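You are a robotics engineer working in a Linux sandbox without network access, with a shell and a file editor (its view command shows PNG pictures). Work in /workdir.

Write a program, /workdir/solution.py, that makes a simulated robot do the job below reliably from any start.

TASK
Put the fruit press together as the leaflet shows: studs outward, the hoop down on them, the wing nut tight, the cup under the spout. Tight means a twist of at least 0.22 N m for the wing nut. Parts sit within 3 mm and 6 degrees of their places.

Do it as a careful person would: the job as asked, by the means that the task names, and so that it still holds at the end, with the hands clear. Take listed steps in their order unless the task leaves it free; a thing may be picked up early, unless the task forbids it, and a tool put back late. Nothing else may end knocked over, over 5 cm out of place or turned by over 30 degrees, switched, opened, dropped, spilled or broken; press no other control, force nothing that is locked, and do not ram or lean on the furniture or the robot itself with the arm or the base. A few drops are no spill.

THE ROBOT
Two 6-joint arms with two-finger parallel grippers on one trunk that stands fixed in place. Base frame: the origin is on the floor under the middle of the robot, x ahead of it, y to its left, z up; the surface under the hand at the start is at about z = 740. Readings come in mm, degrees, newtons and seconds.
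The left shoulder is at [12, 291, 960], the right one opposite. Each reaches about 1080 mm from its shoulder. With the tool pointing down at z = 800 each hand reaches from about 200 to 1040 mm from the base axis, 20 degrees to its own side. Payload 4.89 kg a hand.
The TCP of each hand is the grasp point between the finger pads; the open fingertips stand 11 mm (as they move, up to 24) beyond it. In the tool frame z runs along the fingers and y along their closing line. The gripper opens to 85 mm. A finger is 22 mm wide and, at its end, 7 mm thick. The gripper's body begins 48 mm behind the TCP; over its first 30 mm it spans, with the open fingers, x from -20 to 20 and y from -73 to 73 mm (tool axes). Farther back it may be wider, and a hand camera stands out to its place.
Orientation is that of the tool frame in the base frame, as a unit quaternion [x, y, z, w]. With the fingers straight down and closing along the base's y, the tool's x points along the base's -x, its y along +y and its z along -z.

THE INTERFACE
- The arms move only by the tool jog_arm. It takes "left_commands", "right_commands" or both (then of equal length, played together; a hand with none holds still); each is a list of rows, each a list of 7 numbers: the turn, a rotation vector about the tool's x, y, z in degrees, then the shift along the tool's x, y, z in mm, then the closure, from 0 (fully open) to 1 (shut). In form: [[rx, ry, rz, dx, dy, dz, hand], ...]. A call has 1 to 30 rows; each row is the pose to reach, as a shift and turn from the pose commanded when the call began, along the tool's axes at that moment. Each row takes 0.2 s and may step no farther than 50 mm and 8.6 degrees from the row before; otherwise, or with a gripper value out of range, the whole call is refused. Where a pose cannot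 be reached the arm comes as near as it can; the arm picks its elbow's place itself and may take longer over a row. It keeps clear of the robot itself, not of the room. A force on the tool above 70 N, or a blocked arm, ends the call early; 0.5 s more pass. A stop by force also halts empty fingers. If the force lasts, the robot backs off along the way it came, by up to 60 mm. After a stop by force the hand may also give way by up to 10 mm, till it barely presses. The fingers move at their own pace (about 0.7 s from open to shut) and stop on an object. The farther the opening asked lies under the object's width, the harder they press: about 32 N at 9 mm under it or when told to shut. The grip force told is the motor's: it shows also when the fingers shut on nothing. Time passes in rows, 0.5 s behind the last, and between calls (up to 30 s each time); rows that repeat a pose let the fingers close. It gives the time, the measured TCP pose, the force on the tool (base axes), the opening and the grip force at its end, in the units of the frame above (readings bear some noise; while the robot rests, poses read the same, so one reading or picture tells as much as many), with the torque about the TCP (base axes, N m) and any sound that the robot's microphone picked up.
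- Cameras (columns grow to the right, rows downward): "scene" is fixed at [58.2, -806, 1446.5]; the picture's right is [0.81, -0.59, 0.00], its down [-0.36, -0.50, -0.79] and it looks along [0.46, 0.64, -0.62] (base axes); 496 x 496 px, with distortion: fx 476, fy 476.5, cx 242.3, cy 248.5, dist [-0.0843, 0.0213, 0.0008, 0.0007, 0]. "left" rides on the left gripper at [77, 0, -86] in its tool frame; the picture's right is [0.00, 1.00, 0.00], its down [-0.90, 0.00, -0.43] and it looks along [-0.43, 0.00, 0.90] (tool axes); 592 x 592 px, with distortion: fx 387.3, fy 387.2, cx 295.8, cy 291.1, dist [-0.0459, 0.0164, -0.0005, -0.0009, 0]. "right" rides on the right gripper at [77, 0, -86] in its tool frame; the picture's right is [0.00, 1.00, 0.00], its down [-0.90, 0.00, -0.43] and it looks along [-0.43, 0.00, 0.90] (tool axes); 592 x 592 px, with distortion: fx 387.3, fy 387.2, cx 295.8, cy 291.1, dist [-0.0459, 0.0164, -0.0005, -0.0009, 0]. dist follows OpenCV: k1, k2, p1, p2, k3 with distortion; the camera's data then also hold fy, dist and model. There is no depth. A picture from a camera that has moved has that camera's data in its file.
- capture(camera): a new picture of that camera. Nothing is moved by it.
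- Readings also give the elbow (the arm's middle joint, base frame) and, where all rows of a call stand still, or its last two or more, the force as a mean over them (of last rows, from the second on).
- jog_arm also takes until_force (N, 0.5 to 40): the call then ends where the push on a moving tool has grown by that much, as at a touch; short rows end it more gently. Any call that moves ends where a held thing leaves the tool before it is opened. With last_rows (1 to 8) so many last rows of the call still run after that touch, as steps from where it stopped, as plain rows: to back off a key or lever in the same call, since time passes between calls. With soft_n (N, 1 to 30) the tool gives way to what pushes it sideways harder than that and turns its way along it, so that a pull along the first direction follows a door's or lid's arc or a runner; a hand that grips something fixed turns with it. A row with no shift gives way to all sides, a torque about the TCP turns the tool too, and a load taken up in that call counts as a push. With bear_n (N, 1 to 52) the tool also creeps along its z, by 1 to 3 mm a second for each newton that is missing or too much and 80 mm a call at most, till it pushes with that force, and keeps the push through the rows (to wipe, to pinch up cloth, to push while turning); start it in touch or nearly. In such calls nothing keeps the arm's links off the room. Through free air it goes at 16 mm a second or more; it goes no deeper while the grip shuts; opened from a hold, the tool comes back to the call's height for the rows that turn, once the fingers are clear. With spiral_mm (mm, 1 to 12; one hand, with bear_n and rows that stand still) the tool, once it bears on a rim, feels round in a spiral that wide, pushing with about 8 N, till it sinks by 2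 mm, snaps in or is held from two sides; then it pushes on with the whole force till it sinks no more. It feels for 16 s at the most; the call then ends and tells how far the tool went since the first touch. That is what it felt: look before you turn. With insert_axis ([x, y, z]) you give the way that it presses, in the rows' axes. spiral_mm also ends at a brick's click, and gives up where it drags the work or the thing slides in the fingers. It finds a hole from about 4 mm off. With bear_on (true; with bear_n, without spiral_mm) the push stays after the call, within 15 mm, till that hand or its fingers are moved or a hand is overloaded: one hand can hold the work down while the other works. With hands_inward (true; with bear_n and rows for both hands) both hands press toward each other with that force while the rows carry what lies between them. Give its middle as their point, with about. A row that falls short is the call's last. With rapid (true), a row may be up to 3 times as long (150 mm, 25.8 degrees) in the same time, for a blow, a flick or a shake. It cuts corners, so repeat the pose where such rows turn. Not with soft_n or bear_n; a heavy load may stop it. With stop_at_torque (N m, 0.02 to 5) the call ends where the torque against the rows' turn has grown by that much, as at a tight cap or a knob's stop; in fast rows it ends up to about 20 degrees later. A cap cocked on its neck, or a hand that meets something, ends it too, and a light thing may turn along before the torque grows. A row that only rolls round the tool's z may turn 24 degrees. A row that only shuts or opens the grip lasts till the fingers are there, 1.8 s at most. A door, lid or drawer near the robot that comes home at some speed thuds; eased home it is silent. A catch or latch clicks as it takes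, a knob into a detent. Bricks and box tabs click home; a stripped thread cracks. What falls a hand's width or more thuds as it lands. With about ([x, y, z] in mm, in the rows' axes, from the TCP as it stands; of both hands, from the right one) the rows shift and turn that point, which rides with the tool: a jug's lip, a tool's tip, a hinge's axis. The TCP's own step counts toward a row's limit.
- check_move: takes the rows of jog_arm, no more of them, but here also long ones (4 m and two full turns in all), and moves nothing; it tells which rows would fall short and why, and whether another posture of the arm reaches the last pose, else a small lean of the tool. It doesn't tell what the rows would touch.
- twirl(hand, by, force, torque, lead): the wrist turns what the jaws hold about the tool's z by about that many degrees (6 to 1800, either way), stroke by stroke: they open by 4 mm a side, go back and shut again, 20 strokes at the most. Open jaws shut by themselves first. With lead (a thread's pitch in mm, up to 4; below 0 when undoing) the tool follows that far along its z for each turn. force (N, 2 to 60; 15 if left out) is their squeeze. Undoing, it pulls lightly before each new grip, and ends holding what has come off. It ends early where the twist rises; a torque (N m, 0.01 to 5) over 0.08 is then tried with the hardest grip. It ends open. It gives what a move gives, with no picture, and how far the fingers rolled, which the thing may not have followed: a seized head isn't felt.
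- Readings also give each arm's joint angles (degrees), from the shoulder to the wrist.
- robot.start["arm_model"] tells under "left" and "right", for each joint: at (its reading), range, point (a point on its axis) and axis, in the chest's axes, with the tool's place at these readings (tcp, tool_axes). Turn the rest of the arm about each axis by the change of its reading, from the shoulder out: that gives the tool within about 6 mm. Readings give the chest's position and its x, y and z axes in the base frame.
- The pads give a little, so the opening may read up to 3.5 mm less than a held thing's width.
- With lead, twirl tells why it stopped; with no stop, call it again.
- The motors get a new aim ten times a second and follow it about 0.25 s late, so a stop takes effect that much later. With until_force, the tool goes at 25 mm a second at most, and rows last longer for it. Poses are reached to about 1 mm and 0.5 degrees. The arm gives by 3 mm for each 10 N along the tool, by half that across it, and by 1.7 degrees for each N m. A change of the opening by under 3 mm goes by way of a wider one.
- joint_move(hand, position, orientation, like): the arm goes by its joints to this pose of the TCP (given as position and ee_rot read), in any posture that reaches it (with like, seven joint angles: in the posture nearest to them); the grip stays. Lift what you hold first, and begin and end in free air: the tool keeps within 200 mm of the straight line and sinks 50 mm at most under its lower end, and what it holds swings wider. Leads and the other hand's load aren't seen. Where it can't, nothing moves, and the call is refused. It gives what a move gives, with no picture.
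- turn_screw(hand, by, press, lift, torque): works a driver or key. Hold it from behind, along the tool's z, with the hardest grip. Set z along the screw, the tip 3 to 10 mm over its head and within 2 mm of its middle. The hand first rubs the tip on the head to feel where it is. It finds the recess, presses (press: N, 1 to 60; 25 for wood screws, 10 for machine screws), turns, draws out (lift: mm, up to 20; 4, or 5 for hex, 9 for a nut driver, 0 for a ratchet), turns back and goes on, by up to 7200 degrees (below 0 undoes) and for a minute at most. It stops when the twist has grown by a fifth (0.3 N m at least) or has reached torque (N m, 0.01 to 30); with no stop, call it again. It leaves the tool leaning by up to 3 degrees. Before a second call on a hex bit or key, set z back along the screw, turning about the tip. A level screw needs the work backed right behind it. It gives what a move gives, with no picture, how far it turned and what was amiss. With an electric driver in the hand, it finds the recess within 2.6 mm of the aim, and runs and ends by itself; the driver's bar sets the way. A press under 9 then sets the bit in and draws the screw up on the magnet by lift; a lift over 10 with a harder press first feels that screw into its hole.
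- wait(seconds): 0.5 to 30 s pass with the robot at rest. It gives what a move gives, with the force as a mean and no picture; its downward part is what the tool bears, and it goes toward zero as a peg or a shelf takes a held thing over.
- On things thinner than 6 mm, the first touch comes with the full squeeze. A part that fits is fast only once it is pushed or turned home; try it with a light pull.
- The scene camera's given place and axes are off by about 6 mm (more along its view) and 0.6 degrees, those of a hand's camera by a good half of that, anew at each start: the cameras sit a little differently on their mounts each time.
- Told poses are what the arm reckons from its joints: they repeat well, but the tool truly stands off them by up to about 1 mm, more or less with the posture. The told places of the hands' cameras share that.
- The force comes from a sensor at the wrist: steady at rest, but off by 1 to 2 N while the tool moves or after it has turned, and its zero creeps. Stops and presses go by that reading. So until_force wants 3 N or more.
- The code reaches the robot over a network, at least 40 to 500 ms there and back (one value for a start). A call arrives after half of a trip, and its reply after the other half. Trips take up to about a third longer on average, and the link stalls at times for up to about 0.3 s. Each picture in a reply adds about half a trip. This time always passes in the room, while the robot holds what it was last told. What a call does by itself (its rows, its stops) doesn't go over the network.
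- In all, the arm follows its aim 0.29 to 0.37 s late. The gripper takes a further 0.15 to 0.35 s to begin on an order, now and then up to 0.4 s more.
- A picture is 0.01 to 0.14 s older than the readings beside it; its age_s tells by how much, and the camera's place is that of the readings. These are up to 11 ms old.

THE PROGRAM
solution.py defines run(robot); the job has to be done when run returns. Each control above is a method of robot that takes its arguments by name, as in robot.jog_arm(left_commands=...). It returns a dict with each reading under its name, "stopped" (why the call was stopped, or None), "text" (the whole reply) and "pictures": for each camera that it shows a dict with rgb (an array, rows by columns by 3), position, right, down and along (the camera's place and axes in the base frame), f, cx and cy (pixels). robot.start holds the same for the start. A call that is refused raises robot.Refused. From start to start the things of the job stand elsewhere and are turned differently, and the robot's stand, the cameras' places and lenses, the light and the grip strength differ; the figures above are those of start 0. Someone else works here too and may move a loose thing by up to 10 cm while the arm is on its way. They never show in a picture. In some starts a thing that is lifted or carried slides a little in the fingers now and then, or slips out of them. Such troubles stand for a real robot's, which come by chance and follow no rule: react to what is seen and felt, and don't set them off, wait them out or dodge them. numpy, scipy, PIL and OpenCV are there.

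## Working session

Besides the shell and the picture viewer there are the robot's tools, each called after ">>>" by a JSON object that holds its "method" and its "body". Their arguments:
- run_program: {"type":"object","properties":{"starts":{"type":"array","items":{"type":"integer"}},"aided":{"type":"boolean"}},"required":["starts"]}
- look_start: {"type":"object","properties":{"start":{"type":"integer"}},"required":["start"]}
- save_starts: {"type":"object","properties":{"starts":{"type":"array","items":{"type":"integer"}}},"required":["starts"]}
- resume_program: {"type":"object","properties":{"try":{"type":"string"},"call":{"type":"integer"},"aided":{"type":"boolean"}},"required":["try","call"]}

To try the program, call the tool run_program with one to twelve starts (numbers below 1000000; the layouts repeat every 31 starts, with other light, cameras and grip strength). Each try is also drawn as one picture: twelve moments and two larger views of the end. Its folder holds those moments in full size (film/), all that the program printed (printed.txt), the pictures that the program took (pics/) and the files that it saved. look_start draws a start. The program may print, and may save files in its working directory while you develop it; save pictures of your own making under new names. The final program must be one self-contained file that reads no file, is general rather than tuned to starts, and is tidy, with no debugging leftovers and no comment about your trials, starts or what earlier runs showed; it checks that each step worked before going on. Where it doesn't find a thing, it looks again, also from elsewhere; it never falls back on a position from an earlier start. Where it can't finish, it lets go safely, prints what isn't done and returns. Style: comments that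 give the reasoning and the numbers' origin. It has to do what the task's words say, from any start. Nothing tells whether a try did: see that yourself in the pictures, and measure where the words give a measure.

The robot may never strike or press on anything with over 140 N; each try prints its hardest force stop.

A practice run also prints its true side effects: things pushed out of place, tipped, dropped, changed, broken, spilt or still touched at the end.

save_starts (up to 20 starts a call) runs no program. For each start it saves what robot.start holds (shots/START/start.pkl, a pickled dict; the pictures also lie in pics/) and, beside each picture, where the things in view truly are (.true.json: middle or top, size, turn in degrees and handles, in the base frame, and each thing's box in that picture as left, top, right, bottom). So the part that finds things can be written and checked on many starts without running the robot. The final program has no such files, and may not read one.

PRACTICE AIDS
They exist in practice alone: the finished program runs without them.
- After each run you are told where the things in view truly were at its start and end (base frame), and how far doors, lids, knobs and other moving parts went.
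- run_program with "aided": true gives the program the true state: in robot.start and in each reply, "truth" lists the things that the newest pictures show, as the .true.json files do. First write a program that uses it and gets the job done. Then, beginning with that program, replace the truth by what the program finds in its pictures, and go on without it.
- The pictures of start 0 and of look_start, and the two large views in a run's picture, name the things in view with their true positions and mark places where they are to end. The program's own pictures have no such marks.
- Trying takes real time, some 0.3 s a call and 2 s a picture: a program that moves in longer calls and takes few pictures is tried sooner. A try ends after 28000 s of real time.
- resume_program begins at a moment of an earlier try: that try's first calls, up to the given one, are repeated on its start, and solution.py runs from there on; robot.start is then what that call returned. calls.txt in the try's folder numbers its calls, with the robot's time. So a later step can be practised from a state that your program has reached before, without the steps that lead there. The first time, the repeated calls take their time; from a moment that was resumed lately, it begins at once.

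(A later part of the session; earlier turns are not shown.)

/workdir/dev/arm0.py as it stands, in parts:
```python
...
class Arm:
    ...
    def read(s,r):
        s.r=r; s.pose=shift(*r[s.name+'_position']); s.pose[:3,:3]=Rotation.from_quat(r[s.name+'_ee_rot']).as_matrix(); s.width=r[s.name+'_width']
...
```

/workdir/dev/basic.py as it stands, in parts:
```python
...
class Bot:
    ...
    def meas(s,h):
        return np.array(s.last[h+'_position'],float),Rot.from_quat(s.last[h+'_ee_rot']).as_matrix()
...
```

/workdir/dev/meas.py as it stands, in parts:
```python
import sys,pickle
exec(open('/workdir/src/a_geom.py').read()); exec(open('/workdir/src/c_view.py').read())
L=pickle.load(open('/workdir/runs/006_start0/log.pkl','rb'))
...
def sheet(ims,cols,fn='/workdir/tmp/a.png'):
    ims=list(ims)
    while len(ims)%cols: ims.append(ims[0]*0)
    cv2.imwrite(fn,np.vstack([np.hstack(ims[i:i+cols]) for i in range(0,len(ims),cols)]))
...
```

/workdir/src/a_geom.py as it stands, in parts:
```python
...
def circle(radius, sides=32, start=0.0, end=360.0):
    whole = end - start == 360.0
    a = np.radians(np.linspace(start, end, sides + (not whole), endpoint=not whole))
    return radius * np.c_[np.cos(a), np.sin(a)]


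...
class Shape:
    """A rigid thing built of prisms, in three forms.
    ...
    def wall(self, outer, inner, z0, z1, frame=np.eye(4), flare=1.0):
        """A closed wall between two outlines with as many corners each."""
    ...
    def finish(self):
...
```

View /workdir/tmp/a.png

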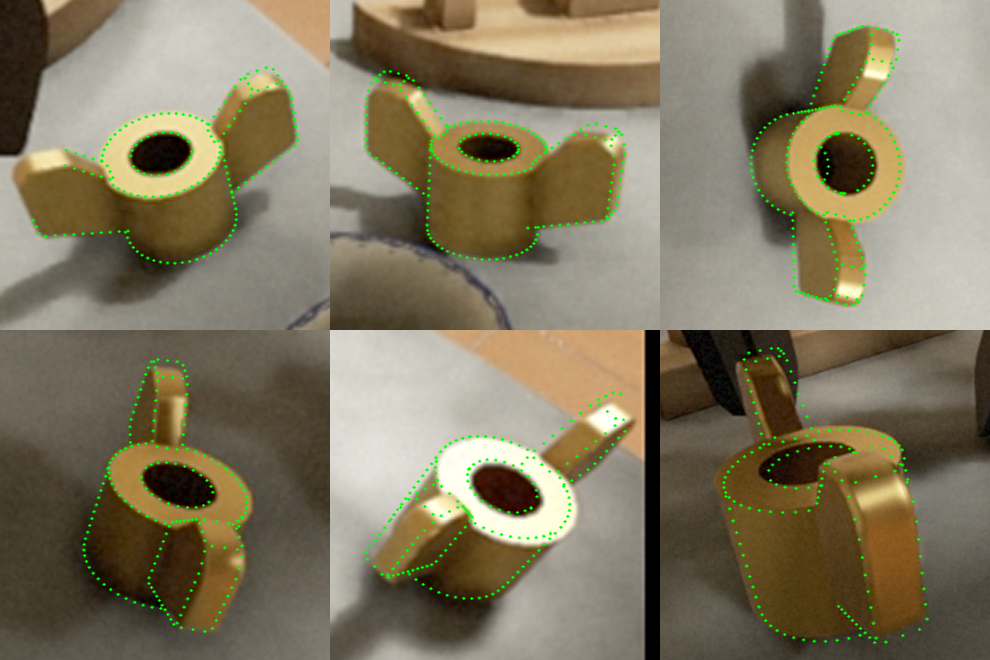

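```bash
cd /workdir
cat > tmp/c1.py <<'E'
exec(open('/workdir/dev/meas.py').read())
import glob
ims=[]
for f in sorted(glob.glob('runs/00[89]_*/log.pkl')):
    D=pickle.load(open(f,'rb'))
    out=[f[5:-8]]
    for h,i in (('left',4),('right',13)):
        px=np.vstack([cv2.blur(l['pic']['rgb'],(5,5))[:350:6,::6].reshape(-1,3) for l in D['log'] if l['h']==h]).astype(float)
        px=px[(px.min(1)>50)&(px.max(1)<245)]
        u=np.log(px[:,0]/px[:,2]); v=np.log(px[:,0]/px[:,1]); m=u<.3
        out.append((np.percentile(u[m],[5,50,90]).round(2),np.percentile(v[m],[5,50,90]).round(2),np.median(px[m,1])))
        ims.append(cv2.resize(D['log'][i]['pic']['rgb'][::-1,::-1,::-1].copy(),(222,222),interpolation=cv2.INTER_AREA))
    print(*out)
sheet(ims,8)
E
python3 tmp/c1.py | sed 's/array//g; s/np.float64//g'
```

```text
008_start28 (([0.07, 0.12, 0.2 ]), ([0.03, 0.05, 0.09]), (117.0)) (([0.09, 0.16, 0.25]), ([0.03, 0.07, 0.11]), (132.0))
008_start6 (([0.08, 0.13, 0.21]), ([0.05, 0.08, 0.11]), (145.0)) (([0.07, 0.14, 0.23]), ([0.04, 0.07, 0.12]), (168.0))
008_start7 (([0.18, 0.24, 0.28]), ([0.08, 0.1 , 0.12]), (144.0)) (([0.1 , 0.17, 0.26]), ([0.02, 0.04, 0.08]), (122.0))
008_start8 (([0.13, 0.17, 0.25]), ([0.06, 0.08, 0.11]), (144.0)) (([0.09, 0.13, 0.23]), ([0.04, 0.06, 0.1 ]), (117.0))
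009_start0 (([0.17, 0.23, 0.28]), ([0.08, 0.1 , 0.12]), (130.0)) (([0.08, 0.14, 0.24]), ([0.01, 0.03, 0.07]), (150.0))
009_start1 (([0.07, 0.12, 0.2 ]), ([0.03, 0.05, 0.09]), (118.0)) (([0.06, 0.13, 0.23]), ([0.02, 0.04, 0.09]), (130.0))
009_start10 (([0.05, 0.14, 0.24]), ([0.02, 0.06, 0.1 ]), (134.0)) (([0.04, 0.12, 0.22]), ([0.02, 0.06, 0.1 ]), (138.0))
009_start12 (([-0.01,  0.07,  0.22]), ([-0.01,  0.02,  0.08]), (121.0)) (([-0.03,  0.01,  0.12]), ([-0.03, -0.01,  0.03]), (129.0))
009_start13 (([0.03, 0.11, 0.24]), ([0.  , 0.04, 0.08]), (138.0)) (([0.08, 0.17, 0.26]), ([0.04, 0.08, 0.12]), (136.0))
009_start16 (([-0.02,  0.03,  0.2 ]), ([-0.03, -0.01,  0.06]), (119.0)) (([-0.07, -0.03,  0.08]), ([-0.05, -0.03,  0.01]), (124.0))
009_start19 (([0.12, 0.18, 0.26]), ([0.05, 0.08, 0.11]), (121.0)) (([0.1 , 0.18, 0.26]), ([0.04, 0.07, 0.11]), (139.0))
009_start2 (([0.05, 0.12, 0.23]), ([0.02, 0.06, 0.1 ]), (123.0)) (([0.01, 0.07, 0.18]), ([0.  , 0.03, 0.08]), (161.0))
009_start24 (([0.04, 0.09, 0.24]), ([0.01, 0.04, 0.09]), (115.0)) (([0.05, 0.1 , 0.2 ]), ([0.02, 0.04, 0.08]), (129.0))
009_start26 (([0.07, 0.14, 0.25]), ([0.02, 0.06, 0.09]), (117.0)) (([0.05, 0.13, 0.23]), ([0.02, 0.05, 0.09]), (127.0))
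009_start27 (([-0.01,  0.04,  0.2 ]), ([-0.02,  0.  ,  0.06]), (119.0)) (([-0.03,  0.02,  0.1 ]), ([-0.02, -0.01,  0.03]), (140.0))
009_start3 (([0.1 , 0.14, 0.21]), ([0.04, 0.06, 0.09]), (122.0)) (([0.07, 0.14, 0.24]), ([0.02, 0.05, 0.09]), (123.0))
```

View /workdir/tmp/a.png

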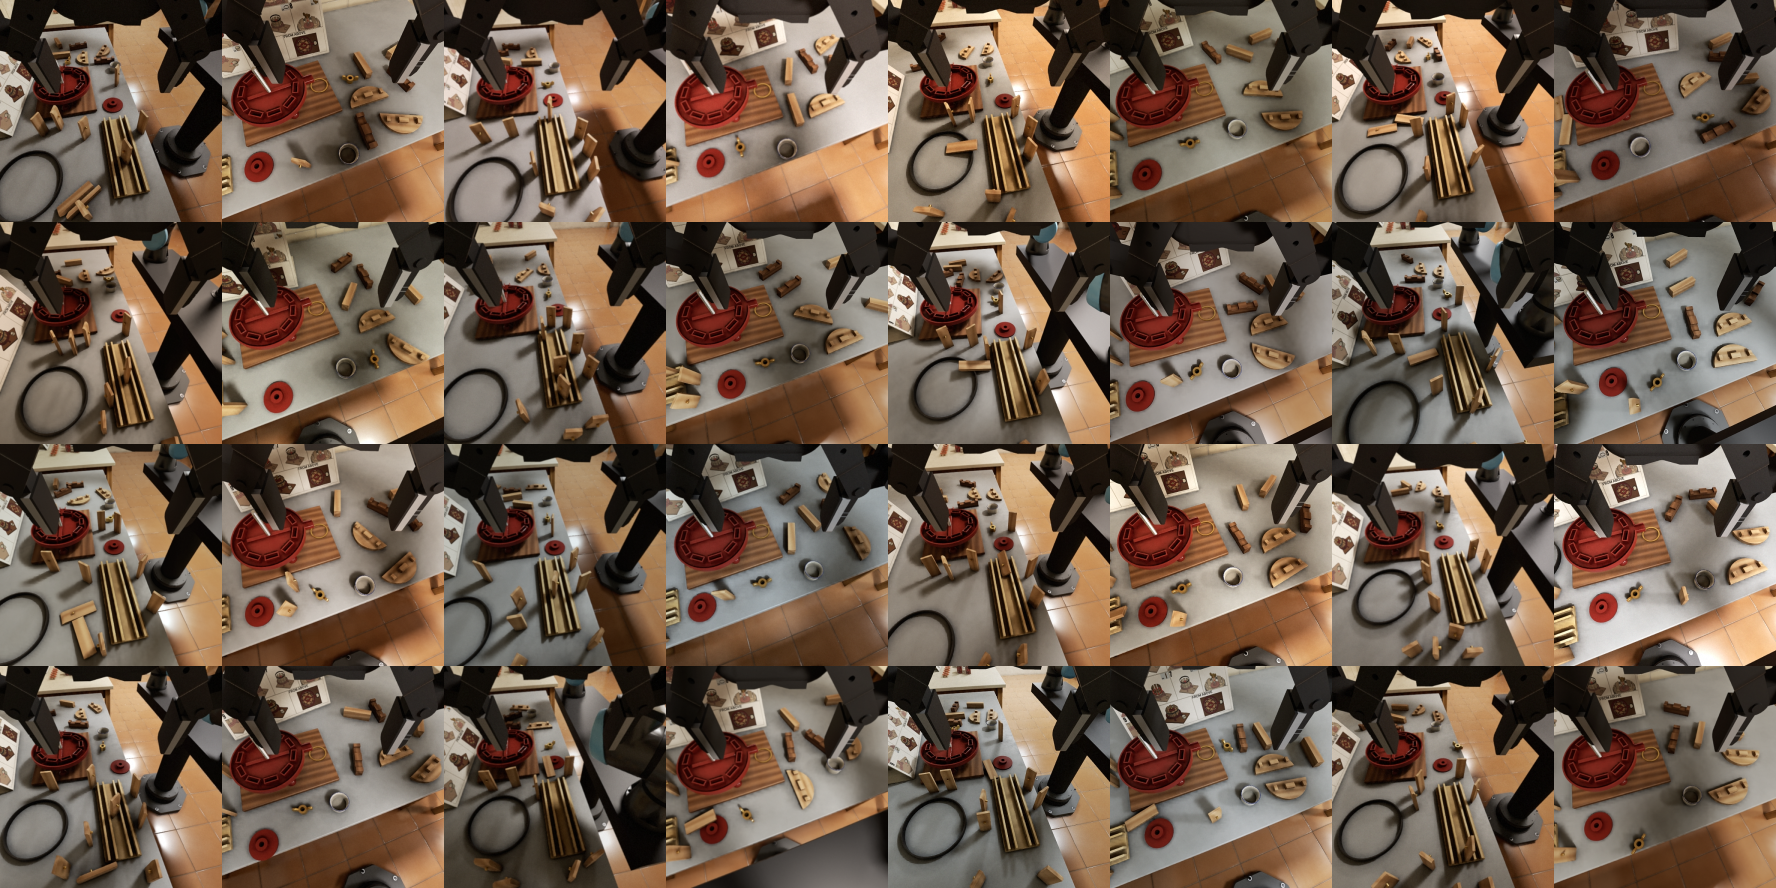

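```bash
cd /workdir && cp src/c_view.py dev/c_view_old.py && sed -i "s#/workdir/src/c_view.py#/workdir/dev/c_view_old.py#" dev/meas.py && cat > tmp/p4.py <<'E'
exec(open('/workdir/dev/meas.py').read())
import json,glob
D=pickle.load(open('runs/009_start0/log.pkl','rb'))
for k,v in D['start']['arm_model']['left'].items(): print(k,v if k!='joints' else [(j['at'],j['range']) for j in v])
S={}
for f in glob.glob('runs/00[89]_*/log.pkl'):
    for t in pickle.load(open(f,'rb'))['truth']: S.setdefault(t['name'],set()).add(tuple(t['size']))
print(S)
print([(t['name'],t['centre'],t['yaw']) for t in D['truth'] if 'stave' not in t['name']])
def cup2(ro=26.5,ri=24,h=34,rb=23): return Shape(4).wall(circle(rb,32),circle(ri*rb/ro,32),0,h,flare=ro/rb).finish()
E
python3 tmp/p4.py
```

```text
at [20.54, 14.49, 0.0, 94.66, 109.16, 89.96, 20.55]
range [[-170.0, 170.0], [-95.0, 112.0], [0.0, 0.0], [2.0, 164.0], [-66.0, 273.0], [-170.0, 170.0], [-175.0, 175.0]]
point [[60.0, 420.0, 0.0], [11.6, 290.8, 0.0], [11.6, 290.8, 0.0], [157.1, 376.1, 411.5], [503.9, 246.2, 283.0], [459.3, 127.3, 283.0], [553.0, 92.1, 183.0]]
axis [[0.0, 0.0, -1.0], [0.3508, 0.9364, 0.0], [0.0, 0.0, 0.0], [0.3508, 0.9364, 0.0], [-0.3508, -0.9364, 0.0], [0.9364, -0.3508, 0.0003], [0.0, 0.0008, 1.0]]
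slides [False, False, False, False, False, False, False]
tcp [553.0, 92.0, 40.9]
tool_axes [[-1.0, -0.0002, 0.0], [-0.0002, 1.0, -0.0008], [0.0, -0.0008, -1.0]]
{'press base': {(308.0, 232.0, 170.0)}, 'basket stave': {(32.0, 16.0, 98.0)}, 'iron hoop': {(182.0, 182.0, 16.0)}, 'half round board': {(137.0, 62.0, 28.0)}, 'notched block': {(24.0, 108.0, 34.0)}, 'plain block': {(24.0, 108.0, 34.0)}}
[('press base', [593.0, -76.0, 825.0], -87.0), ('iron hoop', [614.0, 289.0, 748.0], -91.0), ('half round board', [356.0, -401.0, 754.0], 35.0), ('notched block', [790.0, -361.0, 757.0], 26.0), ('plain block', [609.0, -321.0, 757.0], -130.0), ('half round board', [499.0, -365.0, 754.0], -86.0)]
```

```bash
cd /workdir && cat > tmp/p5.py <<'E'
exec(open('/workdir/dev/meas.py').read())
D=pickle.load(open('runs/009_start0/log.pkl','rb'))
ims=[L[i]['pic']['rgb'][::-1,::-1,::-1].copy() for i in (47,48,50)]+[D['log'][i]['pic']['rgb'][::-1,::-1,::-1].copy() for i in (5,6,14)]
sheet(ims,3)
E
python3 tmp/p5.py
```

```text
(no output)
```

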